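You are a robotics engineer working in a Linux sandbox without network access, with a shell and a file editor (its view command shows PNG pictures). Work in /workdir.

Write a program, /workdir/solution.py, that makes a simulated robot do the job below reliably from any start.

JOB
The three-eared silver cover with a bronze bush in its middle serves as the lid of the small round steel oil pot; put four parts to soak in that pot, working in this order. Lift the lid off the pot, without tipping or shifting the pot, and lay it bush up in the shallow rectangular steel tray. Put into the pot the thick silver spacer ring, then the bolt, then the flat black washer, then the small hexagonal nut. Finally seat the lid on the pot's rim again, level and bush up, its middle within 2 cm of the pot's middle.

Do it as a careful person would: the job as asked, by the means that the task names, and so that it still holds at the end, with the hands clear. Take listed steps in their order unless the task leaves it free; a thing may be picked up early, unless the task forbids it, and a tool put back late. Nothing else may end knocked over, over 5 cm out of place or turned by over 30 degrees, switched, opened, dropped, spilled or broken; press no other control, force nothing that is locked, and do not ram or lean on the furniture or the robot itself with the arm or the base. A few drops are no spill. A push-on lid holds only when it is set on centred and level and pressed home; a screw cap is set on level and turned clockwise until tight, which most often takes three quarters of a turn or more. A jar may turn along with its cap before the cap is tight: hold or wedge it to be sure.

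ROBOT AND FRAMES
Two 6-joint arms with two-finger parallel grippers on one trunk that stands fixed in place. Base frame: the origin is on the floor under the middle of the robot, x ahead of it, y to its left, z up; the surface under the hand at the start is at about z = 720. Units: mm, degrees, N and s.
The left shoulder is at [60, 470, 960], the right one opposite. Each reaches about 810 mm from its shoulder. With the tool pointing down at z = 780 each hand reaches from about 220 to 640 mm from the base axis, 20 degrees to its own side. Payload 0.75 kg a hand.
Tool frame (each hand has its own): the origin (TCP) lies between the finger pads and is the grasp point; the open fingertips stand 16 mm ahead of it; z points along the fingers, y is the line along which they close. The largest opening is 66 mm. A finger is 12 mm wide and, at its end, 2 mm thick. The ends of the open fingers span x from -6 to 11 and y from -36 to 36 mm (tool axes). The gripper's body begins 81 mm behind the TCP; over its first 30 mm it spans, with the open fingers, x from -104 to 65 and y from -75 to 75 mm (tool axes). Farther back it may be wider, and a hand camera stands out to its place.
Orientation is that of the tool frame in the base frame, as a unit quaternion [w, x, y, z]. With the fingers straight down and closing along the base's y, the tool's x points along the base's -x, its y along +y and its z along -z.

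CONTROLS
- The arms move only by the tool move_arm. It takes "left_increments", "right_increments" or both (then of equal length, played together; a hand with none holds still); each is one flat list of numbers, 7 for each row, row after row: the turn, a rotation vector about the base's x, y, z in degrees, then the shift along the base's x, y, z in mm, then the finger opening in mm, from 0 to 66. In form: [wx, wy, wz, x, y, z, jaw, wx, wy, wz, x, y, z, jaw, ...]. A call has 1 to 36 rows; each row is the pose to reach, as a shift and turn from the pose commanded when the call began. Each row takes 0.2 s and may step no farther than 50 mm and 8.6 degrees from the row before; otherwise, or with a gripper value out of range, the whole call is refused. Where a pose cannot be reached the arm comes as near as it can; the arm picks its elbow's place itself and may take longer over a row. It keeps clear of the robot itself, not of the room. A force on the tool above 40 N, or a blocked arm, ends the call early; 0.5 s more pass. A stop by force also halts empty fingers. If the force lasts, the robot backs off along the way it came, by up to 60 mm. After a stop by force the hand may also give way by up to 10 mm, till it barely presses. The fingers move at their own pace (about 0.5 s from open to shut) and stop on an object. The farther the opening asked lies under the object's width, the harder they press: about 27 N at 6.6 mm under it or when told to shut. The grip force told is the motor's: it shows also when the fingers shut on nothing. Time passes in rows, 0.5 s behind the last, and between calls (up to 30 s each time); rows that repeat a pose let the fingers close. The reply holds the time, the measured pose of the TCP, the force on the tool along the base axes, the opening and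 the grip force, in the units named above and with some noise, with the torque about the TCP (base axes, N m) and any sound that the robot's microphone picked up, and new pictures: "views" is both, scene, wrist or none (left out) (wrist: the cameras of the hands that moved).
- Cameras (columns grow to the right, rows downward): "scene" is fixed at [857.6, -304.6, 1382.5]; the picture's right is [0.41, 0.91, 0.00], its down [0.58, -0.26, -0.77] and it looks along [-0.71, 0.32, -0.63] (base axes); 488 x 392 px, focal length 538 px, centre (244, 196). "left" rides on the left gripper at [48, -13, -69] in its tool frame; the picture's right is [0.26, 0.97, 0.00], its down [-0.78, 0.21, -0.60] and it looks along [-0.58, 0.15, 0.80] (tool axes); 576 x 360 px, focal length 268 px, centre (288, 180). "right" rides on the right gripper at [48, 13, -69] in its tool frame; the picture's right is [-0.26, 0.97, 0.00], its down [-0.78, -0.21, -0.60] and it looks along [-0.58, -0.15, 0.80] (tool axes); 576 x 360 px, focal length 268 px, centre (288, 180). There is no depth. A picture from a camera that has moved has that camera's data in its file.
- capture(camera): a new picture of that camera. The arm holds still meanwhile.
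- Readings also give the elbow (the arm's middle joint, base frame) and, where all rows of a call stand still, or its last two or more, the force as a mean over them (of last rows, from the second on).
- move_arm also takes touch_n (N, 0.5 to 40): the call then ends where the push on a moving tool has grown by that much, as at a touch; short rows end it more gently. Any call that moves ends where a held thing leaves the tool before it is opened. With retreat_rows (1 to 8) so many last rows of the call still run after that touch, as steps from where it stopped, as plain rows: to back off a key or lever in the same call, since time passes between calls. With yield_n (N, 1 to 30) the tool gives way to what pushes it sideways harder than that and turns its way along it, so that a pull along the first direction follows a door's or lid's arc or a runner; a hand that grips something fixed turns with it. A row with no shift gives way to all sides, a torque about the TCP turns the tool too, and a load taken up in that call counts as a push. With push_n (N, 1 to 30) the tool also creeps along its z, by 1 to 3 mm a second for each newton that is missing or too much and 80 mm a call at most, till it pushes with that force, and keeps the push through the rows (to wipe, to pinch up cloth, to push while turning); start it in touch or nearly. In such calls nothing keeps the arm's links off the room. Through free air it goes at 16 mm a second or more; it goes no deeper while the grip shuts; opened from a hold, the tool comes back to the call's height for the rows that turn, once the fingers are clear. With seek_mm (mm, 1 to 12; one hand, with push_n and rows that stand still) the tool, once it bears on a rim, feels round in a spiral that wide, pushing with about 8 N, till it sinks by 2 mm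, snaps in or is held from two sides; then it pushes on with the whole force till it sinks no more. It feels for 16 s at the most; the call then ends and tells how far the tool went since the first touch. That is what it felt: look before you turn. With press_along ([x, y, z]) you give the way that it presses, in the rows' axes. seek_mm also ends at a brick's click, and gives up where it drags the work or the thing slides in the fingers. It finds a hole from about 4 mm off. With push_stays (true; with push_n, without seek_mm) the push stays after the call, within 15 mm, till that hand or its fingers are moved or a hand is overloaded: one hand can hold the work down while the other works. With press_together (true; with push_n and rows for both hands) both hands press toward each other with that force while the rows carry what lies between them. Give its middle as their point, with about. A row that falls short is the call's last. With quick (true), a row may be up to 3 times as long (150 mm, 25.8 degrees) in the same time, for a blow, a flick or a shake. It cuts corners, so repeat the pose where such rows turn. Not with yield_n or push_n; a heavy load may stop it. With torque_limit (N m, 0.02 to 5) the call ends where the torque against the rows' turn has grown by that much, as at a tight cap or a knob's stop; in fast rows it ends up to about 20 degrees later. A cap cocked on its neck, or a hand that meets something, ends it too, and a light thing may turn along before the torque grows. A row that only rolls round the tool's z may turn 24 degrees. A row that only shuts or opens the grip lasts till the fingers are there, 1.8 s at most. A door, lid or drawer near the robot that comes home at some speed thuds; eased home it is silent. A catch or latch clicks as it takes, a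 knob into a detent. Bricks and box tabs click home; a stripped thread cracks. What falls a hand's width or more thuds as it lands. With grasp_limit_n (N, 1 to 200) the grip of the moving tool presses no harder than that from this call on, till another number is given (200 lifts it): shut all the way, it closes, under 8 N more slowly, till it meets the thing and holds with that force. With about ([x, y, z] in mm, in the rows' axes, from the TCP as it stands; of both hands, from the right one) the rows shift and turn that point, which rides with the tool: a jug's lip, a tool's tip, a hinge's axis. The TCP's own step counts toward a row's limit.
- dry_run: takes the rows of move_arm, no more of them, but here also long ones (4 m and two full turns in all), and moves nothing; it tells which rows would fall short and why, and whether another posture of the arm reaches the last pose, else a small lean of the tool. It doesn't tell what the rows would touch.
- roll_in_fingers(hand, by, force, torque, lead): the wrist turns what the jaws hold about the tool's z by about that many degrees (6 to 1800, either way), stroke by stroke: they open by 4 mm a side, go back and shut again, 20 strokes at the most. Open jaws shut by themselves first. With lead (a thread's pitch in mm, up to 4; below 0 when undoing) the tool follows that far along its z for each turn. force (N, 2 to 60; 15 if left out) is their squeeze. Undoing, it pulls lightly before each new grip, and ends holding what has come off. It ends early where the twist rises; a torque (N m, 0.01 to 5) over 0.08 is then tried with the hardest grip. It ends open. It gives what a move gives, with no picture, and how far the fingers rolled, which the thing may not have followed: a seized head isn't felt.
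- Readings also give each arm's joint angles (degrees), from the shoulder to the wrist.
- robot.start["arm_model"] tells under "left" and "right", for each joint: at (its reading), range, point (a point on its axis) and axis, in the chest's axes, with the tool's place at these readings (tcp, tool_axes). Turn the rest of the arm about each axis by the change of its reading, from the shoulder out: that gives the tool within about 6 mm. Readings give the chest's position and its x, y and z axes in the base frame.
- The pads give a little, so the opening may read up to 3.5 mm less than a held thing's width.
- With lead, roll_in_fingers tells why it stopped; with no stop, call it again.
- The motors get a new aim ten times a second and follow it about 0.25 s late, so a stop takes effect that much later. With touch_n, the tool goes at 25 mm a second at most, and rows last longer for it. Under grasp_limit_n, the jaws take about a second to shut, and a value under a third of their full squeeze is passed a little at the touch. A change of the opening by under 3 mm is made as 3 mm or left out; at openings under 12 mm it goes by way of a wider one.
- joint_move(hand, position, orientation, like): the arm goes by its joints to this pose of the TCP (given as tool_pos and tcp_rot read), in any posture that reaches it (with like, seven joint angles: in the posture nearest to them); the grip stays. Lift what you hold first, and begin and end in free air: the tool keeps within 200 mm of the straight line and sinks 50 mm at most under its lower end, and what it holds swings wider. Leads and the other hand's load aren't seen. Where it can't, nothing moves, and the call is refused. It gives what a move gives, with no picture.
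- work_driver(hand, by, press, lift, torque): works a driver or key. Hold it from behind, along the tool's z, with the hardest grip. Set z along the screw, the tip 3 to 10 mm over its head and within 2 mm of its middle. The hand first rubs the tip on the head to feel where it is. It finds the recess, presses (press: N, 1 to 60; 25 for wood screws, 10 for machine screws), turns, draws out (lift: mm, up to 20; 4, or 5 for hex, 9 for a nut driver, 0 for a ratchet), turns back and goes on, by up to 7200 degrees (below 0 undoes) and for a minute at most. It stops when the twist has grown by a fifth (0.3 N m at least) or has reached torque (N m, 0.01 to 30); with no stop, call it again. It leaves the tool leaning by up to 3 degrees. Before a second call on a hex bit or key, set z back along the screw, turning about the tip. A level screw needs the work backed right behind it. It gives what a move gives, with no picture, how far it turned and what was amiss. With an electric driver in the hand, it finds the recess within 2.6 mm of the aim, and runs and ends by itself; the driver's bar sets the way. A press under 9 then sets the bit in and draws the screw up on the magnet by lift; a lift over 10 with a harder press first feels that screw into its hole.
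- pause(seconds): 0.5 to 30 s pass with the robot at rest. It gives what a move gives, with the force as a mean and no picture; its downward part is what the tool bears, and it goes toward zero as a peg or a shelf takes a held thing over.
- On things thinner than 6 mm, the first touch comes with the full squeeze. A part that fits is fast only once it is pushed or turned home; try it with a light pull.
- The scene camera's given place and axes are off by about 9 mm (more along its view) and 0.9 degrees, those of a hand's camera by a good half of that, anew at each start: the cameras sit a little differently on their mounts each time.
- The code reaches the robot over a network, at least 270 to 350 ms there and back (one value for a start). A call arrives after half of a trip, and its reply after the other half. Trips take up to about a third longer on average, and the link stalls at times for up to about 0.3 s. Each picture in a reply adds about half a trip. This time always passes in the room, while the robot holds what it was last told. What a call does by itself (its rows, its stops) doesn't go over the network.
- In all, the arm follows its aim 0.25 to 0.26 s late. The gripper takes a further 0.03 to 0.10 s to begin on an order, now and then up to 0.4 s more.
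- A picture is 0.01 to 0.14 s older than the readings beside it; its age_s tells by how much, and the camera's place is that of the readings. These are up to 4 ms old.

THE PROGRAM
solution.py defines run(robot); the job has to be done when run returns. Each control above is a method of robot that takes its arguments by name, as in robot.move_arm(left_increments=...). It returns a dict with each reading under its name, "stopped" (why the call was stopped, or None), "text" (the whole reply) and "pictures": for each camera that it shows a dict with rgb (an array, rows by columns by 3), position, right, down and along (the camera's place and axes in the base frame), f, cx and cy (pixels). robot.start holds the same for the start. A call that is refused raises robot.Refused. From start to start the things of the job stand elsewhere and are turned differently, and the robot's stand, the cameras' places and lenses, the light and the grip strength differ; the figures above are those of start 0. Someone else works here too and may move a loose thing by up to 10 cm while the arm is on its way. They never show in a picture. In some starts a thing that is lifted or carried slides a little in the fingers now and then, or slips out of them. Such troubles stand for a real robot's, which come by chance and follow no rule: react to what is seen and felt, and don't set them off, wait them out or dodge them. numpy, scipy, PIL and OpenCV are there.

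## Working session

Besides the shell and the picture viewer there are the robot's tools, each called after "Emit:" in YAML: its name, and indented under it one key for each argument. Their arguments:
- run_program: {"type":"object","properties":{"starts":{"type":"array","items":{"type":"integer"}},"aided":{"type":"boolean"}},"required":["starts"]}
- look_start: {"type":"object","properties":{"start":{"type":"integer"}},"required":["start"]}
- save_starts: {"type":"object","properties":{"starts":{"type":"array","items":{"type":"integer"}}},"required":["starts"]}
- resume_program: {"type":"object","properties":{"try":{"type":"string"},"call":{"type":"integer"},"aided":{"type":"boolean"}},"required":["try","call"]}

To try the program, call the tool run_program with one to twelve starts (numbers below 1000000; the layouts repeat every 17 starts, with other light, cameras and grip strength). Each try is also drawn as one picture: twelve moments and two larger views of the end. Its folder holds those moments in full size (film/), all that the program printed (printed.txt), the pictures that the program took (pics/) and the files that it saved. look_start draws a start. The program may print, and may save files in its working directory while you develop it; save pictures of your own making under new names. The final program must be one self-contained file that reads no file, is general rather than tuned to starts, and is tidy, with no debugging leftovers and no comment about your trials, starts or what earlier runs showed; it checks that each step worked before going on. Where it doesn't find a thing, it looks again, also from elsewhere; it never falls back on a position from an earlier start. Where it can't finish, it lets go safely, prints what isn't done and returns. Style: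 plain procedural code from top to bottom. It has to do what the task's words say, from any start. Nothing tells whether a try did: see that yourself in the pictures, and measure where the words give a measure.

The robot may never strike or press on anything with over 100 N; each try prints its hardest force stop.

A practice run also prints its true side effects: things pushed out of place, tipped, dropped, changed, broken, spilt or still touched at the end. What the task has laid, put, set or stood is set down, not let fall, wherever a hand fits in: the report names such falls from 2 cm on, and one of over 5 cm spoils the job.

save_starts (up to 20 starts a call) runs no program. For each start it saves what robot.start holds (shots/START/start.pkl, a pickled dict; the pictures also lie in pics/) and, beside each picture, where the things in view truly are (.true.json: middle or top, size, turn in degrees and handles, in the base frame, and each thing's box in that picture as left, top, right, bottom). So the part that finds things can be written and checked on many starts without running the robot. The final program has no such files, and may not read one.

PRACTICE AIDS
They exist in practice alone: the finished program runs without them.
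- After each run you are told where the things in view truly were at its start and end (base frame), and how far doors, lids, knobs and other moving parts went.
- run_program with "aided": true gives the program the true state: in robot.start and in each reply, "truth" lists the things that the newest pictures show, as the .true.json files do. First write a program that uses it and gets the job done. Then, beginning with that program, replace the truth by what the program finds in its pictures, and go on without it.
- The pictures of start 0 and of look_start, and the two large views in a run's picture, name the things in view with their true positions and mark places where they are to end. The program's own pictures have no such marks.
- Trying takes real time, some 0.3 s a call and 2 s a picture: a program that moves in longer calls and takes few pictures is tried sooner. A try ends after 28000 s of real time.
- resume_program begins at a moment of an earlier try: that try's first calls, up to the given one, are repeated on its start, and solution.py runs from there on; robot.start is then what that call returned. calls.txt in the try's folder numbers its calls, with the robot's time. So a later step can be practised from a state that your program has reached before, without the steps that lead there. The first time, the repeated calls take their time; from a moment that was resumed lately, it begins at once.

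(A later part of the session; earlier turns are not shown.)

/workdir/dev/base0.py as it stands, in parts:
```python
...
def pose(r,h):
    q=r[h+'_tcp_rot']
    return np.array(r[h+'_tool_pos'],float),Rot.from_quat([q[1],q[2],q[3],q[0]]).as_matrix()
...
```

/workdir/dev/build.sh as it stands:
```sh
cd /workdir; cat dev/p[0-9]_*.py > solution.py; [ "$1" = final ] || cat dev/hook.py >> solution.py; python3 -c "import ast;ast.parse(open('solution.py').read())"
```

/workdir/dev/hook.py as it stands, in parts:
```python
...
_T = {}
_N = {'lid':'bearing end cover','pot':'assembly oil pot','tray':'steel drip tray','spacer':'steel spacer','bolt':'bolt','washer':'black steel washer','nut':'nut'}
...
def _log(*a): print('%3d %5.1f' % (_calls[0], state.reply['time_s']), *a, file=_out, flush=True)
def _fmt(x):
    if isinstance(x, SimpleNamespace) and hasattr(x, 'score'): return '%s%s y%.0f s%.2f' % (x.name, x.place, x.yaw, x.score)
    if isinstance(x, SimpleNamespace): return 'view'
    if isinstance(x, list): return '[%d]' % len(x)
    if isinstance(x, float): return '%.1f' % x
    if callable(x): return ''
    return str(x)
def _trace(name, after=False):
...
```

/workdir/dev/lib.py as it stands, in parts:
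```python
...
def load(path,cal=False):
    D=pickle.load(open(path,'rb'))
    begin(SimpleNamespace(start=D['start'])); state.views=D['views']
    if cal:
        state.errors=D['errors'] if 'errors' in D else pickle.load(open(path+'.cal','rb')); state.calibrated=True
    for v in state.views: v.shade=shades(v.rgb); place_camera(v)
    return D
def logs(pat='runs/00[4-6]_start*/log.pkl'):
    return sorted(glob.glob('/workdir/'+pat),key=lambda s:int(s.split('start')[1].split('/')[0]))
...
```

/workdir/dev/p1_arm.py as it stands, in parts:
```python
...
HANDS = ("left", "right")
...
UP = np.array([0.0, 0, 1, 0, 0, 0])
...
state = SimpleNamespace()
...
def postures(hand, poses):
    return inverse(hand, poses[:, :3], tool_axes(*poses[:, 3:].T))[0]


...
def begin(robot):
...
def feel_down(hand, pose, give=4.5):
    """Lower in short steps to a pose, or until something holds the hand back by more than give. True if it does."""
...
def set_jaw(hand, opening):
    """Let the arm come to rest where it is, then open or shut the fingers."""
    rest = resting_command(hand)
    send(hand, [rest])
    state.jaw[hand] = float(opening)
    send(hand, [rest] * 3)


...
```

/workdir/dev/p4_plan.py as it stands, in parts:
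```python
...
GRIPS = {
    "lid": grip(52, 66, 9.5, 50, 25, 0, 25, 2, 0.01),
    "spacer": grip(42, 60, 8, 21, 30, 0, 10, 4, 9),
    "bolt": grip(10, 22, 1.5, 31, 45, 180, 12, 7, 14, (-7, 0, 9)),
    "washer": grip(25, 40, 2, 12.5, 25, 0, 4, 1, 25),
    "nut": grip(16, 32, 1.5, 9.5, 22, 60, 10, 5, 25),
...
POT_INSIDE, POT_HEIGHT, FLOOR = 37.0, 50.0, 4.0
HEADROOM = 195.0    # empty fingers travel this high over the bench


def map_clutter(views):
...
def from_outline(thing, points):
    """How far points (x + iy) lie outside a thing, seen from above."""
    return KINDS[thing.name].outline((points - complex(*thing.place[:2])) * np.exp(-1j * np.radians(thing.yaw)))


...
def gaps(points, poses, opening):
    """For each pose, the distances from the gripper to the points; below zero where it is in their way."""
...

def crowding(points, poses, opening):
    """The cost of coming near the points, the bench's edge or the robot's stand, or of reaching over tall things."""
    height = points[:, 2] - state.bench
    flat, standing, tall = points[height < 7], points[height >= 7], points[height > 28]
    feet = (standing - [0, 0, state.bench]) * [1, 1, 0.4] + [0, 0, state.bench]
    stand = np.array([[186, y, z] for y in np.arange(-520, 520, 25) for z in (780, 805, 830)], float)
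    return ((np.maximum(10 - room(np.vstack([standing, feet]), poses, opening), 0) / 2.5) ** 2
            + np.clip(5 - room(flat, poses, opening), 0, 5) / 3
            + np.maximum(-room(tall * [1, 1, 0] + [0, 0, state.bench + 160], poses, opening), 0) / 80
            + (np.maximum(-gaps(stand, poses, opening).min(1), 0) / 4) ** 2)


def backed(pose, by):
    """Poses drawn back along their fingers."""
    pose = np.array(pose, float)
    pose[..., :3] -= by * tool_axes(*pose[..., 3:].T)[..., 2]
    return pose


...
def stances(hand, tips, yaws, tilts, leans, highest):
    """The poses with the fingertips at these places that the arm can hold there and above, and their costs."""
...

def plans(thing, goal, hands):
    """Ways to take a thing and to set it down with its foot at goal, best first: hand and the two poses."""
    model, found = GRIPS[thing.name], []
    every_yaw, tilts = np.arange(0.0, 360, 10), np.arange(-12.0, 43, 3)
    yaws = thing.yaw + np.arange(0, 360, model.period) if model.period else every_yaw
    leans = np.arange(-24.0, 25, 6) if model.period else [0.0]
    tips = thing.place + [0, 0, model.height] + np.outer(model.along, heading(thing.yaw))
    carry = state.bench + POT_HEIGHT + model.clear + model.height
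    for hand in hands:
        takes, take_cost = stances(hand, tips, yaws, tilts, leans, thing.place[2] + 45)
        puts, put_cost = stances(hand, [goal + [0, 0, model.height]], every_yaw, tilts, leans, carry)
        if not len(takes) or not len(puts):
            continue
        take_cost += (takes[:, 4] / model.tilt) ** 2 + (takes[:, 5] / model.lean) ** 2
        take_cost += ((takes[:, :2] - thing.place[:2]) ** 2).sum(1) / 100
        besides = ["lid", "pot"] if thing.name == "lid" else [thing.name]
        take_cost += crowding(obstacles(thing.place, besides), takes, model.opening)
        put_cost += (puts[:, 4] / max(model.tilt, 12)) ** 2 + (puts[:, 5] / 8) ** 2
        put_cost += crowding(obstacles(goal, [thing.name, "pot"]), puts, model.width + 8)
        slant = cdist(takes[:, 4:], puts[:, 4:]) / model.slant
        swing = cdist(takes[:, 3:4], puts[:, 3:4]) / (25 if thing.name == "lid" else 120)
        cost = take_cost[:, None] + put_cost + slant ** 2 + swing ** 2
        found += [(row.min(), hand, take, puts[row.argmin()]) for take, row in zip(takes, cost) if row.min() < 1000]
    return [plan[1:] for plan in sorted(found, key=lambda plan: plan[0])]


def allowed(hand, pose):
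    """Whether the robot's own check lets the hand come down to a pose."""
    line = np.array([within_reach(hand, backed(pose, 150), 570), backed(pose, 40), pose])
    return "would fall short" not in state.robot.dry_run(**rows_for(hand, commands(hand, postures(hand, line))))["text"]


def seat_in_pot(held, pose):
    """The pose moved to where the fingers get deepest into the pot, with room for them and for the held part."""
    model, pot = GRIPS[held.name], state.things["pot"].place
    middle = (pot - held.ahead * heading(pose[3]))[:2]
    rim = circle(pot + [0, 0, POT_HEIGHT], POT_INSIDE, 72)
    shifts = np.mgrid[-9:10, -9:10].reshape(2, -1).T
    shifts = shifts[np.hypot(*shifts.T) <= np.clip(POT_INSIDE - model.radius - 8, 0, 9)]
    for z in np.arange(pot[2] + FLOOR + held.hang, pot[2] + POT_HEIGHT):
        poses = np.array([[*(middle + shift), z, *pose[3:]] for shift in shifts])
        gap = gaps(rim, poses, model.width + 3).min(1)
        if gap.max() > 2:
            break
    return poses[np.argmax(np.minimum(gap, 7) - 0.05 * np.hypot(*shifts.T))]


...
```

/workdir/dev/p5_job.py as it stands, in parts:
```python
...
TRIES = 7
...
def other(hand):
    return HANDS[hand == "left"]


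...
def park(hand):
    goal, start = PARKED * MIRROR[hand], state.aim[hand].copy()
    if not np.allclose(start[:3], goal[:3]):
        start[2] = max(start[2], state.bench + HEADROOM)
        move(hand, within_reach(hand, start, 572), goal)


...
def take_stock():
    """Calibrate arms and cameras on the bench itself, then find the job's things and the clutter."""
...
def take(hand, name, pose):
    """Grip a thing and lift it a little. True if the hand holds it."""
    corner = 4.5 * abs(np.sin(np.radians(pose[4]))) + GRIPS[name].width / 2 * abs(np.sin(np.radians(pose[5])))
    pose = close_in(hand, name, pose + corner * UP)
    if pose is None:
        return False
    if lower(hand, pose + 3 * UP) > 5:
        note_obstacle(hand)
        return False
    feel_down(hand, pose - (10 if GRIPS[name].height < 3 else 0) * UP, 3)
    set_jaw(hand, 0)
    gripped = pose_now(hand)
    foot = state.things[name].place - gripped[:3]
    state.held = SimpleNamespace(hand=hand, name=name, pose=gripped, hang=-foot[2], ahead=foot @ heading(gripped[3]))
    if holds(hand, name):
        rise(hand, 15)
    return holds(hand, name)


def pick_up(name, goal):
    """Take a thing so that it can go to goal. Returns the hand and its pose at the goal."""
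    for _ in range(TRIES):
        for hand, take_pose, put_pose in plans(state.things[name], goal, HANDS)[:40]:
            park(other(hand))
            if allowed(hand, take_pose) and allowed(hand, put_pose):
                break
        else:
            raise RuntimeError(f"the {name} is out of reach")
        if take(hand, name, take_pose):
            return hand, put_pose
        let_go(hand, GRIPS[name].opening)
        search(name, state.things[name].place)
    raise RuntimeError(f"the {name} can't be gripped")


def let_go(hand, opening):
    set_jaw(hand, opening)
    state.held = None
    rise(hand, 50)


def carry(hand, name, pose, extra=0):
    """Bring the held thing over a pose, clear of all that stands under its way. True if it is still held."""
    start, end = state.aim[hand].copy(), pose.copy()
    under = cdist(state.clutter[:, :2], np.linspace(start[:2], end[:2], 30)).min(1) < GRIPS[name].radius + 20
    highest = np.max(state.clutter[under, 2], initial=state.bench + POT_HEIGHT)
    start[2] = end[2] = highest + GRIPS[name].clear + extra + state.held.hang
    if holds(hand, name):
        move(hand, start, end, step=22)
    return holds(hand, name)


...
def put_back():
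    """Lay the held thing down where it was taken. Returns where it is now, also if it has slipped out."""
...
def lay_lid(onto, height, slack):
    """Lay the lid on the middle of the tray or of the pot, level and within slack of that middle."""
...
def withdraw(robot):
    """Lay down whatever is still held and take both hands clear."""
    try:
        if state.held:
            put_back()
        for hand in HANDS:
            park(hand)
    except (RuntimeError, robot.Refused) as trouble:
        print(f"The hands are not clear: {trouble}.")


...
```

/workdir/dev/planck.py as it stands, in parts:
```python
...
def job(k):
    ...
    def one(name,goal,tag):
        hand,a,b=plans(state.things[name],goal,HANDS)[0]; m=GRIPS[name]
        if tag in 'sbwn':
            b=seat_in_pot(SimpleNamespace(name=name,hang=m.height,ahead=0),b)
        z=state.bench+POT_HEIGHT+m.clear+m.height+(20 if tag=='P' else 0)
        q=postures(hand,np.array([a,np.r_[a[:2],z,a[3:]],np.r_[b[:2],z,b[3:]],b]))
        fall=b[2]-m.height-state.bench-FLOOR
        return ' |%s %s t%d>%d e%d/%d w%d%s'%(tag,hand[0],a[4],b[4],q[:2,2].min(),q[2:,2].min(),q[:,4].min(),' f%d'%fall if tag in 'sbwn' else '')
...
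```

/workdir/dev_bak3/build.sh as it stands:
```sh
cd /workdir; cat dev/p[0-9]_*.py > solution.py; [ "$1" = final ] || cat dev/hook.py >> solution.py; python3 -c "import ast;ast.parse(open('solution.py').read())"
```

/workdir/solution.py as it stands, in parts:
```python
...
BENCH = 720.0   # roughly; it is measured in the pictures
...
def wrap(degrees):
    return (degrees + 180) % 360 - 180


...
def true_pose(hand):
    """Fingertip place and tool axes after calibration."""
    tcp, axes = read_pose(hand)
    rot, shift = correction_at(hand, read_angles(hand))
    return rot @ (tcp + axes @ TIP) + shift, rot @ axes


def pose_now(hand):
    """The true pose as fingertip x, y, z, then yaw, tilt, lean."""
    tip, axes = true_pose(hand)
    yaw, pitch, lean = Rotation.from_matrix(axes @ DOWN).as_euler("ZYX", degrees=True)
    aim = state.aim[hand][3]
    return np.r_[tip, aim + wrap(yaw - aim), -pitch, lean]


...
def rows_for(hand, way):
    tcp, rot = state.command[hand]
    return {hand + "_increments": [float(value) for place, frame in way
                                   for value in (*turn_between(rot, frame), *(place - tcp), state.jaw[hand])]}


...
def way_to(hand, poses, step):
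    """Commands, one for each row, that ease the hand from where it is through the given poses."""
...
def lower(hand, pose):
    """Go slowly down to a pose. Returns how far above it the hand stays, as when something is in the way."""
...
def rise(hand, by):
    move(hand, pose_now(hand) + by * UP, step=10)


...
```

View /workdir/runs/022_start126/film.png

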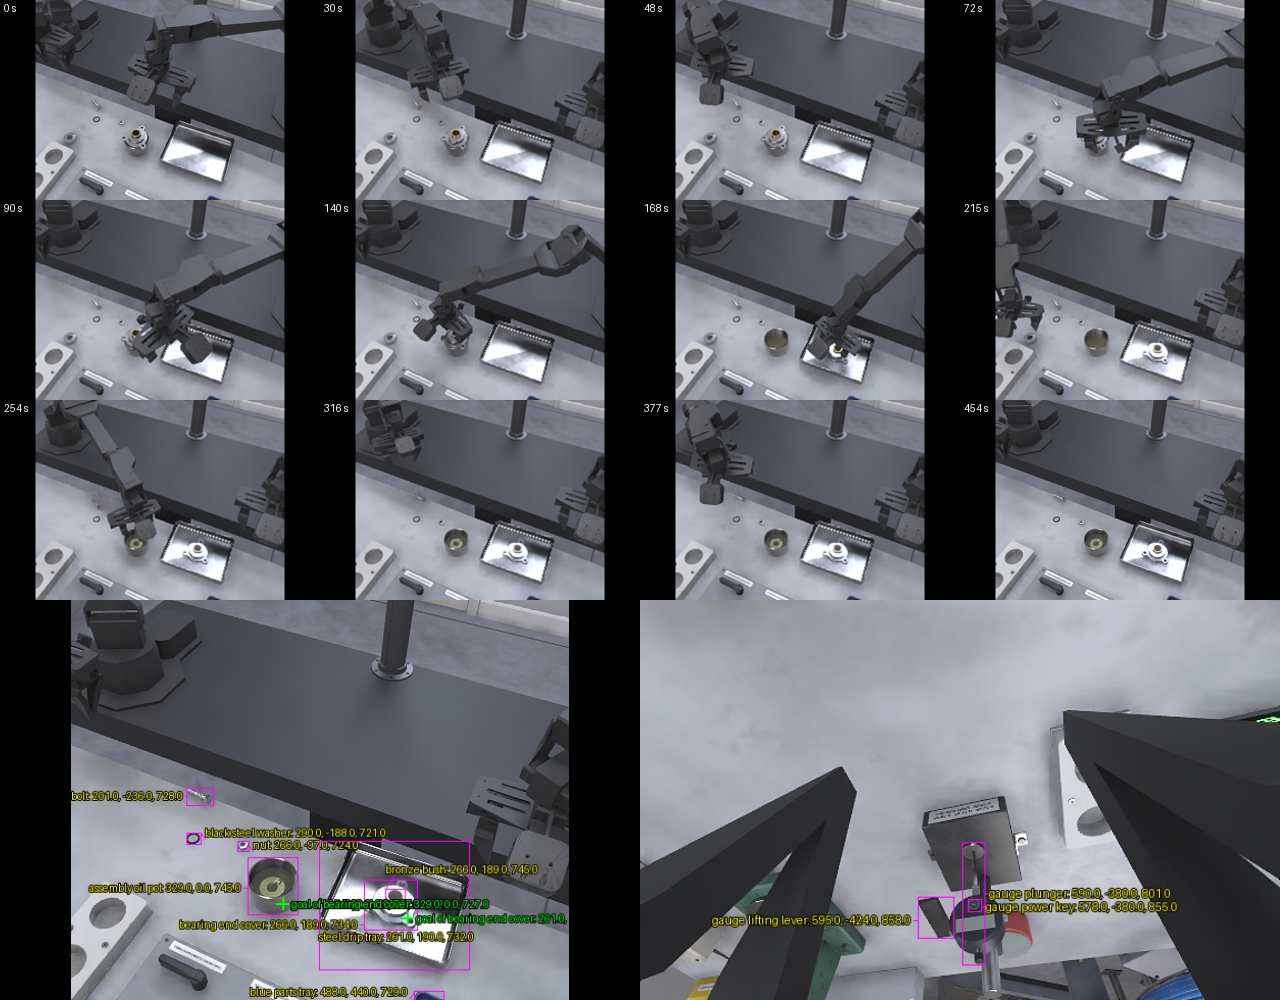

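```bash
cd /workdir && python3 - <<'EOF'
p='dev/p4_plan.py'; s=open(p).read()
def rep(a,b):
    global s
    assert s.count(a)==1,(a,s.count(a))
    s=s.replace(a,b)
rep("HEADROOM = 195.0    # empty fingers travel this high over the bench\n","HEADROOM = 195.0    # empty fingers travel this high over the bench\nSTAND = 186.0   # the front edge of the robot's own stand\n")
rep("def crowding(points, poses, opening):","def crowding(points, poses, opening, margin):")
rep("stand = np.array([[186, y, z] for","stand = np.array([[STAND + margin, y, z] for")
rep('''def plans(thing, goal, hands):
    """Ways to take a thing and to set it down with its foot at goal, best first: hand and the two poses."""
    model, found = GRIPS[thing.name], []
    every_yaw, tilts = np.arange(0.0, 360, 10), np.arange(-12.0, 43, 3)
''','''def plans(thing, goal, margin):
    """Ways to take a thing and to set it down with its foot at goal, best first: hand and the two poses."""
    model, found = GRIPS[thing.name], []
    every_yaw, tilts = np.arange(0.0, 360, 10), np.arange(-42.0, 43, 3)
''')
rep("leans = np.arange(-24.0, 25, 6) if model.period else [0.0]","leans = np.arange(-42.0, 43, 6) if model.period else np.zeros(1)")
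rep("for hand in hands:","for hand in HANDS:")
rep("puts, put_cost = stances(hand, [goal + [0, 0, model.height]], every_yaw, tilts, leans, carry)",
    "puts, put_cost = stances(hand, [goal + [0, 0, model.height]], every_yaw,\n                                 tilts[tilts > -15], leans[abs(leans) < 25], carry)")
rep("takes, model.opening)","takes, model.opening, margin)")
rep("puts, model.width + 8)","puts, model.width + 8, margin)")
rep('''def seat_in_pot(held, pose):''','''def seat_in_pot(held, pose):''')
open(p,'w').write(s)
p='dev/p5_job.py'; s=open(p).read()
rep('''def pick_up(name, goal):
    """Take a thing so that it can go to goal. Returns the hand and its pose at the goal."""
    for _ in range(TRIES):
        for hand, take_pose, put_pose in plans(state.things[name], goal, HANDS)[:40]:
            park(other(hand))
            if allowed(hand, take_pose) and allowed(hand, put_pose):
                break
        else:
            raise RuntimeError(f"the {name} is out of reach")
''','''def choose(name, goal):
    """The best plan that the robot allows. Where it refuses, the hand keeps a wider margin from the stand."""
    for margin in range(0, 41, 5):
        for hand, take_pose, put_pose in plans(state.things[name], goal, margin)[:5]:
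            park(other(hand))
            if allowed(hand, take_pose) and allowed(hand, put_pose):
                return hand, take_pose, put_pose
    raise RuntimeError(f"the {name} is out of reach")


def pick_up(name, goal):
    """Take a thing so that it can go to goal. Returns the hand and its pose at the goal."""
    for _ in range(TRIES):
        hand, take_pose, put_pose = choose(name, goal)
''')
rep('''    feel_down(hand, pose - (10 if GRIPS[name].height < 3 else 0) * UP, 3)
''','''    feel_down(hand, pose - (10 if GRIPS[name].height < 3 else 0) * UP, 3)
    if abs(pose[5]) > 15:       # the lower finger meets the bench first; half shut, both get deeper
        set_jaw(hand, GRIPS[name].width + 4)
        feel_down(hand, backed(pose, -8), 3)
''')
rep('''    start[2] = end[2] = highest + GRIPS[name].clear + extra + state.held.hang
''','''    start[2] = end[2] = highest + GRIPS[name].clear + extra + state.held.hang
    start[0] = max(start[0], STAND + GRIPS[name].radius)
''')
open(p,'w').write(s)
EOF
sed -i 's/plans(state.things\[name\],goal,HANDS)/plans(state.things[name],goal,0)/' dev/planck.py
cat > dev/t39.py <<'EOF'
exec(open('/workdir/dev/lib.py').read())
D=pickle.load(open(logs('runs/020_start*/log.pkl')[0],'rb'))
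p=[p for p in logs('runs/01[578]_start*/log.pkl') if int(p.split('start')[1].split('/')[0])%17==7][-1]; print(p)
D=pickle.load(open(p,'rb')); begin(SimpleNamespace(start=D['start'])); state.errors=D['errors']
state.bench,state.clutter,state.things=D['bench'],D['clutter'],D['things']
for name,yaws in (('bolt',(-95,-45,0)),('nut',(0,30)),('washer',(0,)),('spacer',(0,))):
  for y in (-236,-60):
    for yaw in yaws:
        th=SimpleNamespace(name=name,place=np.array([201,y,state.bench]),yaw=yaw); state.things[name]=th
        out=[]; t=time.time()
        for m in (0,15):
            h,a,b=plans(th,state.things['pot'].place+[0,0,20],m)[0]
            out.append('%s %s>%s q%s'%(h[0],a[3:].round(),b[3:].round(),postures(h,a[None])[0].round()))
        print(name,y,yaw,' | '.join(out),'%.1fs'%((time.time()-t)/2))
        del state.things[name]
EOF
python3 dev/t39.py
```

```text
/workdir/runs/018_start41/log.pkl
bolt -236 -95 r [85. -3. 30.]>[40.  3.  6.] q[ 44.  34. 121.  26.  51. -62.] | r [85. -3. 30.]>[40.  3.  6.] q[ 44.  34. 120.  26.  52. -61.] 4.1s
bolt -236 -45 r [135.  21.  18.]>[140.   9.   0.] q[  43.   31.  124.   26.   48. -117.] | r [135.  30.  18.]>[140.   9.   0.] q[  38.   34.  123.   33.   52. -130.] 4.2s
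bolt -236 0 r [  0. -21.   0.]>[-10.   0.   0.] q[ 45.  30. 125.  22.  43.  27.] | r [  0. -30.   0.]>[-10.   0.   0.] q[ 42.  34. 120.  25.  52.  22.] 3.5s
bolt -60 -95 l [-95.  -3.  36.]>[-40.   0.   0.] q[ 89.  60.  63. -42.  63.  14.] | l [-95.  -3.  30.]>[-40.   0.   0.] q[ 86.  57.  66. -35.  60.  10.] 3.5s
bolt -60 -45 r [-45. -42.   0.]>[-40.   0.   0.] q[ 50.  43. 109.  65.  47.  41.] | l [-45.  27.  24.]>[-50.   3.   0.] q[ 89.  57.  69. -42.  60.  73.] 4.9s
bolt -60 0 l [-180.  -36.    0.]>[-40.   0.   0.] q[ 89.  58.  67. -42.  62. -67.] | l [-180.  -30.    0.]>[-40.   0.   0.] q[ 87.  57.  68. -36.  59. -73.] 4.6s
nut -236 0 r [  0. -27.   0.]>[-40.   0.   0.] q[ 44.  32. 123.  25.  48.  23.] | r [  0. -33.   0.]>[-40.   0.   0.] q[ 42.  35. 119.  27.  54.  21.] 3.4s
nut -236 30 r [ 30. -36.   6.]>[-40.   0.   0.] q[ 47.  40. 111.  17.  64.   6.] | r [-30. -36. -12.]>[-40.   0.   0.] q[ 37.  37. 120.  33.  55.  36.] 3.4s
nut -60 0 l [-180.  -39.    0.]>[-40.   0.   0.] q[ 90.  59.  67. -45.  62. -65.] | l [-180.  -33.    0.]>[-40.   0.   0.] q[ 88.  57.  68. -39.  60. -71.] 4.6s
nut -60 30 l [-150.   12.   -6.]>[-40.   0.   0.] q[ 70.  60.  55.  14.  69. -86.] | l [-150.  -36.   12.]>[-40.   0.   0.] q[ 89.  64.  56. -39.  72. -48.] 4.1s
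washer -236 0 r [  0. -21.   0.]>[-40.   0.   0.] q[ 47.  29. 126.  23.  42.  27.] | r [ 0. -6.  0.]>[-40.   0.   0.] q[ 54.  23. 134.  11.  26.  44.] 0.8s
washer -60 0 r [180.   6.   0.]>[140.   9.   0.] q[  69.   39.   98.    8.   45. -117.] | r [180.  -3.   0.]>[140.   9.   0.] q[  73.   38.  101.   -4.   41. -104.] 0.8s
spacer -236 0 r [180.  24.   0.]>[140.   6.   0.] q[  46.   28.  126.   24.   45. -154.] | r [180.  27.   0.]>[140.   9.   0.] q[  45.   30.  124.   25.   49. -156.] 0.8s
spacer -60 0 r [190.  12.   0.]>[140.   6.   0.] q[  66.   41.   94.   13.   53. -132.] | r [ 0. 27.  0.]>[140.   9.   0.] q[ 84.  38. 105. -42.  42. 117.] 1.0s
```

```bash
cd /workdir && python3 - <<'EOF'
p='dev/p4_plan.py'; s=open(p).read()
def rep(a,b):
    global s
    assert s.count(a)==1,(a,s.count(a))
    s=s.replace(a,b)
rep("    stand = np.array([[STAND + margin, y, z] for y in np.arange(-520, 520, 25) for z in (780, 805, 830)], float)\n",
    "    stand = np.mgrid[-40:1:40, -520:520:25, 780:831:25].reshape(3, -1).T + [STAND + margin, 0, 0]\n")
rep("+ (np.maximum(-gaps(stand, poses, opening).min(1), 0) / 4) ** 2)","+ (1 + margin) * (np.maximum(-gaps(stand, poses, opening).min(1), 0) / 4) ** 2)")
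open(p,'w').write(s)
p='dev/p5_job.py'; s=open(p).read()
rep("for margin in range(0, 41, 5):","for margin in range(0, 25, 3):")
open(p,'w').write(s)
EOF
sed -i 's/for m in (0,15)/for m in (0,6)/' dev/t39.py; python3 dev/t39.py
cat > dev/edge.py <<'EOF'

# ---- development only: lay parts close to the stand, then let the job go on
_rng = np.random.default_rng()
_trace('choose')
_soak = soak
def soak(name):
    home = state.things[name].place
    for _ in range(200):
        place = np.array([_rng.uniform(201, 212) + (20 if name == 'spacer' else 0) * .5, _rng.uniform(-330, -40), state.bench])
        if all(from_outline(t, complex(*place[:2])) > 55 for n, t in state.things.items() if n != name): break
    yaw = _rng.uniform(70, 110) if name == 'bolt' else _rng.uniform(0, 60)
    known = state.things[name]
    state.things[name] = SimpleNamespace(name=name, place=place, yaw=yaw)
    h, there, _ = choose(name, state.things['pot'].place + [0, 0, 20])
    state.things[name] = known
    _plans = plans
    globals()['plans'] = lambda *a: [p for p in _plans(*a) if p[0] == 'right']
    hand, _ = pick_up(name, state.things['pot'].place + [0, 0, 20])
    globals()['plans'] = _plans
    if h == 'right':
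        if name == 'bolt' and abs(wrap(there[3] - state.held.pose[3])) > 170: pass
        if carry(hand, name, there):
            lower(hand, there + (12 if name in ('spacer', 'washer') else 8) * UP)
        place = np.r_[true_pose(hand)[0][:2], state.bench]
        let_go(hand, GRIPS[name].opening)
    else:
        place = put_back()
    search(name, place)
    _log('RESULT laid', name, _T[_N[name]]['centre'], _T[_N[name]]['tilt'], _fmt(state.things[name]))
    _soak(name)
EOF
cat > dev/rim.py <<'EOF'

# ---- development only: drop the lid on its way out of the tray, then let the job go on
_rng = np.random.default_rng()
_carry = carry
_armed = [0]
def carry(hand, name, pose, extra=0):
    if not _armed[0]: return _carry(hand, name, pose, extra)
    dist, _armed[0] = _armed[0], 0
    start, end = state.aim[hand].copy(), pose.copy()
    start[2] = end[2] = state.bench + POT_HEIGHT + GRIPS[name].clear + extra + state.held.hang
    way = way_to(hand, np.array([start, end]), 22)
    gone = np.array([np.hypot(*(a[0] - way[0][0])[:2]) for a in way])
    k = min(int(np.argmax(gone > dist)), len(way) - 3, 30)
    rows = np.array(rows_for(hand, way[:k + 3])[hand + '_increments']).reshape(-1, 7)
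    rows[k:, 6] = 66
    state.reply = state.robot.move_arm(**{hand + '_increments': rows.ravel().tolist()})
    state.command[hand] = way[k + 2]
    state.aim[hand] = pose_now(hand)
    state.jaw[hand] = 66.0
    rise(hand, 20); set_jaw(hand, 0)
    _log('DROP', name, 'after', round(float(gone[k])))
    return False
_search = search
def search(name, near):
    try: _search(name, near)
    finally:
        t = _T[_N[name]]; _log('RESULT', name, t['centre'], 'tilt', t['tilt'], 'bush', _T['bronze bush']['centre'], 'pot', _T[_N['pot']]['centre'], 'believed', _fmt(state.things[name]))
def _experiment(robot):
    begin(robot)
    state.bench, state.things, state.opened, state.held, state.pot_seen_at = BENCH, {}, False, None, np.zeros(3)
    take_stock()
    for i in range(3):
        lay_lid('tray', FLOOR, 20)
        _armed[0] = _rng.uniform(25, 85)
        lay_lid('pot', POT_HEIGHT, 10)
_run = _experiment
EOF
bash dev/build.sh; cat dev/edge.py >> solution.py
```

```text
/workdir/runs/018_start41/log.pkl
bolt -236 -95 r [85. -3. 30.]>[40.  3.  6.] q[ 44.  34. 121.  26.  51. -62.] | r [85. -3. 36.]>[40.  3.  6.] q[ 41.  37. 118.  28.  57. -65.] 4.1s
bolt -236 -45 r [135.  21.  18.]>[140.   9.   0.] q[  43.   31.  124.   26.   48. -117.] | r [135.  33.  18.]>[140.   9.   0.] q[  36.   35.  122.   35.   54. -133.] 4.2s
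bolt -236 0 r [  0. -21.   0.]>[-10.   0.   0.] q[ 45.  30. 125.  22.  43.  27.] | r [  0. -27.   0.]>[-10.   0.   0.] q[ 43.  33. 121.  24.  49.  23.] 4.3s
bolt -60 -95 r [85.  3.  0.]>[140.   9.   0.] q[ 71.  38. 100.   1.  39. -15.] | r [-95. -42. -42.]>[-40.   0.   0.] q[ 46.  49. 106.  72.  61.  65.] 4.7s
bolt -60 -45 r [-45. -42.   0.]>[-40.   0.   0.] q[ 50.  43. 109.  65.  47.  41.] | r [-45. -42.   0.]>[-40.   0.   0.] q[ 50.  43. 109.  65.  47.  41.] 4.9s
bolt -60 0 r [180.  12.   0.]>[140.   9.   0.] q[  67.   40.   96.   15.   49. -123.] | r [  0. -36.  30.]>[-10.   0.   0.] q[ 49.  45. 106.  67.  51.   4.] 5.2s
nut -236 0 r [  0. -27.   0.]>[-40.   0.   0.] q[ 44.  32. 123.  25.  48.  23.] | r [  0. -30.   0.]>[-40.   0.   0.] q[ 43.  34. 121.  26.  51.  22.] 4.6s
nut -236 30 r [ 30. -36.   6.]>[-40.   0.   0.] q[ 47.  40. 111.  17.  64.   6.] | r [ 30. -39.  12.]>[-40.   0.   0.] q[ 43.  41. 111.  22.  66.   1.] 4.4s
nut -60 0 r [180.   9.   0.]>[140.   9.   0.] q[  67.   40.   97.   11.   47. -121.] | r [  0. -36.  30.]>[-40.   0.   0.] q[ 50.  44. 107.  68.  50.   4.] 5.3s
nut -60 30 l [-150.   12.   -6.]>[-40.   0.   0.] q[ 70.  60.  55.  14.  69. -86.] | r [-30. -42.   6.]>[-40.   0.   0.] q[ 51.  44. 104.  60.  51.  35.] 5.1s
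washer -236 0 r [  0. -21.   0.]>[-40.   0.   0.] q[ 47.  29. 126.  23.  42.  27.] | r [  0. -30.   0.]>[-40.   0.   0.] q[ 43.  34. 121.  26.  51.  22.] 0.8s
washer -60 0 r [180.   6.   0.]>[140.   9.   0.] q[  69.   39.   98.    8.   45. -117.] | r [-40. -42.   0.]>[-40.   0.   0.] q[ 51.  44. 105.  61.  50.  42.] 0.9s
spacer -236 0 r [180.  24.   0.]>[140.   6.   0.] q[  46.   28.  126.   24.   45. -154.] | r [180.  33.   0.]>[140.   9.   0.] q[  42.   33.  121.   27.   55. -159.] 0.8s
spacer -60 0 r [190.  12.   0.]>[140.   6.   0.] q[  66.   41.   94.   13.   53. -132.] | r [190.  21.   0.]>[140.   6.   0.] q[  63.   45.   88.   19.   62. -138.] 0.9s
```

Emit:
run_program:
  starts: [7,21,34,26]
  aided: true

```text
start 7: the program ran to its end; ended at 622 s after 284 calls; force stops 0; side effects: shelf washer on the floor; shelf washer was dropped, not set down; picture: runs/023_start7/film.png
truly, at the start (base frame, mm): bearing end cover middle [328.0, 0.0, 780.0], turned -90.0 degrees; steel drip tray top [261.0, 190.0, 723.0], turned 3.0 degrees; steel spacer middle [402.0, -217.0, 728.0], turned -142.0 degrees; assembly oil pot middle [328.0, 0.0, 745.0], turned -90.0 degrees; bolt middle [233.0, -226.0, 729.0], turned -119.0 degrees; black steel washer middle [290.0, -188.0, 721.0], turned -60.0 degrees; nut middle [266.0, -97.0, 724.0], turned 9.0 degrees; gauge power key middle [578.0, -380.0, 855.0], slid to -0.0 (shut 0.0, open 2.0); gauge lifting lever middle [595.0, -424.0, 858.0], turned to -0.0 degrees (shut 0.0, open 60.0); gauge plunger middle [590.0, -380.0, 801.0], slid to -0.0 (shut 0.0, open 37.0); bronze bush middle [328.0, 0.0, 791.0], slid to 0.0 (shut 0.0, open 11.0); black clamp lever middle [530.0, -21.0, 794.0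], turned to 0.0 degrees (shut 0.0, open 90.0); steel drip tray middle [261.0, 190.0, 732.0], turned 3.0 degrees; red air valve middle [546.0, 120.0, 794.0], turned to 90.0 degrees (shut 0.0, open 90.0)
truly, at the end (base frame, mm): bearing end cover middle [260.0, 190.0, 734.0], turned -90.0 degrees; steel drip tray top [261.0, 190.0, 723.0], turned 3.0 degrees; assembly oil pot middle [328.0, -2.0, 745.0], turned -90.0 degrees; bolt middle [328.0, -3.0, 746.0], turned -132.0 degrees; nut middle [266.0, -97.0, 724.0], turned 9.0 degrees; taper roller bearing middle [438.0, 400.0, 735.0], turned -30.0 degrees; bronze bush middle [260.0, 190.0, 745.0], slid to 0.0 (shut 0.0, open 11.0); gauge power key middle [578.0, -380.0, 855.0], slid to -0.0 (shut 0.0, open 2.0); steel drip tray middle [261.0, 190.0, 732.0], turned 3.0 degrees; gauge lifting lever middle [595.0, -424.0, 858.0], turned to -0.0 degrees (shut 0.0, open 60.0); taper roller bearing middle [438.0, 480.0, 735.0], turned -60.0 degrees; gauge plunger middle [590.0, -380.0, 801.0], slid to -0.0 (shut 0.0, open 37.0); blue parts tray middle [488.0, 440.0, 729.0], turned -90.0 degrees; bearing outer ring middle [533.0, 318.0, 732.0], turned -90.0 degrees; bearing outer ring middle [533.0, 398.0, 732.0], turned -90.0 degrees; taper roller bearing middle [438.0, 560.0, 735.0], turned -90.0 degrees
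truly, parts that move: gauge power key slides from 0 (shut) to 2 (open) mm: -0 at the start, -0 to -0 on the way, -0 at the end; gauge lifting lever turns from 0 (shut) to 60 (open) degrees: -0 at the start, -0 to -0 on the way, -0 at the end; gauge plunger slides from 0 (shut) to 37 (open) mm: -0 at the start, -0 to -0 on the way, -0 at the end; bronze bush slides from 0 (shut) to 11 (open) mm: 0 at the start, 0 to 0 on the way, 0 at the end; black clamp lever turns from 0 (shut) to 90 (open) degrees: 0 at the start, 0 to 0 on the way, 0 at the end; red air valve turns from 0 (shut) to 90 (open) degrees: 90 at the start, 90 to 90 on the way, 90 at the end; bolts drawer slides from 0 (shut) to 360 (open) mm: 0 at the start, 0 to 0 on the way, 0 at the end; plugs drawer slides from 0 (shut) to 360 (open) mm: 0 at the start, 0 to 0 on the way, 0 at the end
Stopped: the washer is nowhere to be seen. Not done: put the washer into the pot; put the nut into the pot; seat the lid.

start 21: the program ran to its end; ended at 533 s after 218 calls; force stops 0; side effects: none; picture: runs/023_start21/film.png
truly, at the start (base frame, mm): bearing end cover middle [400.0, -86.0, 780.0], turned -90.0 degrees; steel drip tray top [288.0, 150.0, 723.0], turned -55.0 degrees; steel spacer middle [369.0, -196.0, 728.0], turned 71.0 degrees; assembly oil pot middle [400.0, -86.0, 745.0], turned -90.0 degrees; bolt middle [249.0, -168.0, 729.0], turned -143.0 degrees; black steel washer middle [326.0, -128.0, 721.0], turned 158.0 degrees; nut middle [313.0, -186.0, 724.0], turned -35.0 degrees; bronze bush middle [400.0, -86.0, 791.0], slid to 0.0 (shut 0.0, open 11.0); black clamp lever middle [530.0, -71.0, 794.0], turned to 0.0 degrees (shut 0.0, open 90.0); red air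 valve middle [546.0, 70.0, 794.0], turned to 90.0 degrees (shut 0.0, open 90.0); steel drip tray middle [288.0, 150.0, 732.0], turned -55.0 degrees; gauge power key middle [578.0, -430.0, 855.0], slid to -0.0 (shut 0.0, open 2.0); gauge lifting lever middle [595.0, -474.0, 858.0], turned to -0.0 degrees (shut 0.0, open 60.0); taper roller bearing middle [510.0, 234.0, 735.0], turned 0.0 degrees; gauge plunger middle [590.0, -430.0, 801.0], slid to -0.0 (shut 0.0, open 37.0); bearing outer ring middle [605.0, 232.0, 732.0], turned -90.0 degrees
truly, at the end (base frame, mm): bearing end cover middle [288.0, 152.0, 734.0], turned -100.0 degrees; steel drip tray top [288.0, 150.0, 723.0], turned -55.0 degrees; assembly oil pot middle [400.0, -86.0, 745.0], turned -90.0 degrees; bolt middle [200.0, -85.0, 729.0], turned -104.0 degrees; black steel washer middle [326.0, -128.0, 721.0], turned 158.0 degrees; nut middle [313.0, -186.0, 724.0], turned -35.0 degrees; bronze bush middle [288.0, 152.0, 745.0], slid to 0.0 (shut 0.0, open 11.0); gauge power key middle [578.0, -430.0, 855.0], slid to -0.0 (shut 0.0, open 2.0); taper roller bearing middle [510.0, 314.0, 735.0], turned -30.0 degrees; steel drip tray middle [288.0, 150.0, 732.0], turned -55.0 degrees; taper roller bearing middle [510.0, 234.0, 735.0], turned 0.0 degrees; gauge lifting lever middle [595.0, -474.0, 858.0], turned to -0.0 degrees (shut 0.0, open 60.0); gauge plunger middle [590.0, -430.0, 801.0], slid to -0.0 (shut 0.0, open 37.0); taper roller bearing middle [510.0, 474.0, 735.0], turned -90.0 degrees; blue parts tray middle [560.0, 354.0, 729.0], turned -90.0 degrees; bearing outer ring middle [605.0, 312.0, 732.0], turned -90.0 degrees
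truly, parts that move: bronze bush slides from 0 (shut) to 11 (open) mm: 0 at the start, 0 to 0 on the way, 0 at the end; black clamp lever turns from 0 (shut) to 90 (open) degrees: 0 at the start, 0 to 0 on the way, 0 at the end; red air valve turns from 0 (shut) to 90 (open) degrees: 90 at the start, 90 to 90 on the way, 90 at the end; gauge power key slides from 0 (shut) to 2 (open) mm: -0 at the start, -0 to -0 on the way, -0 at the end; gauge lifting lever turns from 0 (shut) to 60 (open) degrees: -0 at the start, -0 to -0 on the way, -0 at the end; gauge plunger slides from 0 (shut) to 37 (open) mm: -0 at the start, -0 to -0 on the way, -0 at the end; bolts drawer slides from 0 (shut) to 360 (open) mm: 0 at the start, 0 to 0 on the way, 0 at the end; plugs drawer slides from 0 (shut) to 360 (open) mm: 0 at the start, 0 to 0 on the way, 0 at the end
Stopped: the bolt is nowhere to be seen. Not done: put the bolt into the pot; put the washer into the pot; put the nut into the pot; seat the lid.

start 34: the program ran to its end; ended at 933 s after 424 calls; force stops 0; side effects: none; picture: runs/023_start34/film.png
truly, at the start (base frame, mm): bearing end cover middle [400.0, -40.0, 780.0], turned -90.0 degrees; steel drip tray top [313.0, 227.0, 723.0], turned 7.0 degrees; steel spacer middle [325.0, -94.0, 728.0], turned 87.0 degrees; assembly oil pot middle [400.0, -40.0, 745.0], turned -90.0 degrees; bolt middle [327.0, -323.0, 729.0], turned -76.0 degrees; black steel washer middle [262.0, -214.0, 721.0], turned 49.0 degrees; nut middle [289.0, 69.0, 724.0], turned -73.0 degrees; gauge power key middle [578.0, -330.0, 855.0], slid to -0.0 (shut 0.0, open 2.0); bronze bush middle [400.0, -40.0, 791.0], slid to 0.0 (shut 0.0, open 11.0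); gauge lifting lever middle [595.0, -374.0, 858.0], turned to -0.0 degrees (shut 0.0, open 60.0); gauge plunger middle [590.0, -330.0, 801.0], slid to -0.0 (shut 0.0, open 37.0); steel drip tray middle [313.0, 227.0, 732.0], turned 7.0 degrees; black clamp lever middle [530.0, 29.0, 794.0], turned to 0.0 degrees (shut 0.0, open 90.0); red air valve middle [546.0, 170.0, 794.0], turned to 90.0 degrees (shut 0.0, open 90.0)
truly, at the end (base frame, mm): bearing end cover middle [402.0, -41.0, 780.0], turned -103.0 degrees; steel drip tray top [313.0, 227.0, 723.0], turned 7.0 degrees; assembly oil pot middle [400.0, -40.0, 745.0], turned -90.0 degrees; gauge power key middle [578.0, -330.0, 855.0], slid to -0.0 (shut 0.0, open 2.0); steel drip tray middle [313.0, 227.0, 732.0], turned 7.0 degrees; gauge lifting lever middle [595.0, -374.0, 858.0], turned to -0.0 degrees (shut 0.0, open 60.0); taper roller bearing middle [510.0, 360.0, 735.0], turned -30.0 degrees; taper roller bearing middle [510.0, 280.0, 735.0], turned 0.0 degrees; gauge plunger middle [590.0, -330.0, 801.0], slid to -0.0 (shut 0.0, open 37.0); red air valve middle [546.0, 170.0, 794.0], turned to 90.0 degrees (shut 0.0, open 90.0); bronze bush middle [402.0, -41.0, 791.0], slid to 0.0 (shut 0.0, open 11.0); blue parts tray middle [560.0, 400.0, 729.0], turned -90.0 degrees; black clamp lever middle [530.0, 29.0, 794.0], turned to 0.0 degrees (shut 0.0, open 90.0)
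truly, parts that move: gauge power key slides from 0 (shut) to 2 (open) mm: -0 at the start, -0 to -0 on the way, -0 at the end; bronze bush slides from 0 (shut) to 11 (open) mm: 0 at the start, 0 to 0 on the way, 0 at the end; gauge lifting lever turns from 0 (shut) to 60 (open) degrees: -0 at the start, -0 to -0 on the way, -0 at the end; gauge plunger slides from 0 (shut) to 37 (open) mm: -0 at the start, -0 to -0 on the way, -0 at the end; black clamp lever turns from 0 (shut) to 90 (open) degrees: 0 at the start, 0 to 0 on the way, 0 at the end; red air valve turns from 0 (shut) to 90 (open) degrees: 90 at the start, 90 to 90 on the way, 90 at the end; bolts drawer slides from 0 (shut) to 360 (open) mm: 0 at the start, 0 to 0 on the way, 0 at the end; plugs drawer slides from 0 (shut) to 360 (open) mm: 0 at the start, 0 to 0 on the way, 0 at the end
The four parts are in the pot and the lid is back on it.

start 26: the program ran to its end; ended at 987 s after 459 calls; force stops 0; side effects: none; picture: runs/023_start26/film.png
truly, at the start (base frame, mm): bearing end cover middle [400.0, -61.0, 780.0], turned -90.0 degrees; steel drip tray top [290.0, 119.0, 723.0], turned -109.0 degrees; steel spacer middle [353.0, -157.0, 728.0], turned 48.0 degrees; assembly oil pot middle [400.0, -61.0, 745.0], turned -90.0 degrees; bolt middle [379.0, -245.0, 729.0], turned 67.0 degrees; black steel washer middle [280.0, -286.0, 721.0], turned 22.0 degrees; nut middle [275.0, -97.0, 724.0], turned -141.0 degrees; bronze bush middle [400.0, -61.0, 791.0], slid to 0.0 (shut 0.0, open 11.0); steel drip tray middle [290.0, 119.0, 732.0], turned -109.0 degrees; gauge power key middle [578.0, -380.0, 855.0], slid to -0.0 (shut 0.0, open 2.0); black clamp lever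 middle [530.0, -21.0, 794.0], turned to 0.0 degrees (shut 0.0, open 90.0); red air valve middle [546.0, 120.0, 794.0], turned to 90.0 degrees (shut 0.0, open 90.0); gauge lifting lever middle [595.0, -424.0, 858.0], turned to -0.0 degrees (shut 0.0, open 60.0); gauge plunger middle [590.0, -380.0, 801.0], slid to -0.0 (shut 0.0, open 37.0); taper roller bearing middle [510.0, 259.0, 735.0], turned 0.0 degrees
truly, at the end (base frame, mm): bearing end cover middle [406.0, -56.0, 780.0], turned -96.0 degrees; steel drip tray top [290.0, 119.0, 723.0], turned -109.0 degrees; assembly oil pot middle [400.0, -61.0, 745.0], turned -90.0 degrees; bolt middle [410.0, -57.0, 748.0], turned 94.0 degrees; nut middle [395.0, -60.0, 747.0], turned -161.0 degrees; gauge power key middle [578.0, -380.0, 855.0], slid to -0.0 (shut 0.0, open 2.0); gauge lifting lever middle [595.0, -424.0, 858.0], turned to -0.0 degrees (shut 0.0, open 60.0); gauge plunger middle [590.0, -380.0, 801.0], slid to -0.0 (shut 0.0, open 37.0); steel drip tray middle [290.0, 119.0, 732.0], turned -109.0 degrees; bronze bush middle [406.0, -56.0, 791.0], slid to 0.0 (shut 0.0, open 11.0); blue parts tray middle [560.0, 379.0, 729.0], turned -90.0 degrees; red air valve middle [546.0, 120.0, 794.0], turned to 90.0 degrees (shut 0.0, open 90.0); bearing outer ring middle [605.0, 257.0, 732.0], turned -90.0 degrees; black clamp lever middle [530.0, -21.0, 794.0], turned to 0.0 degrees (shut 0.0, open 90.0)
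truly, parts that move: bronze bush slides from 0 (shut) to 11 (open) mm: 0 at the start, 0 to 0 on the way, 0 at the end; gauge power key slides from 0 (shut) to 2 (open) mm: -0 at the start, -0 to -0 on the way, -0 at the end; black clamp lever turns from 0 (shut) to 90 (open) degrees: 0 at the start, 0 to 0 on the way, 0 at the end; red air valve turns from 0 (shut) to 90 (open) degrees: 90 at the start, 90 to 90 on the way, 90 at the end; gauge lifting lever turns from 0 (shut) to 60 (open) degrees: -0 at the start, -0 to -0 on the way, -0 at the end; gauge plunger slides from 0 (shut) to 37 (open) mm: -0 at the start, -0 to -0 on the way, -0 at the end; bolts drawer slides from 0 (shut) to 360 (open) mm: 0 at the start, 0 to 0 on the way, 0 at the end; plugs drawer slides from 0 (shut) to 360 (open) mm: 0 at the start, 0 to 0 on the way, 0 at the end
The four parts are in the pot and the lid is back on it.
```

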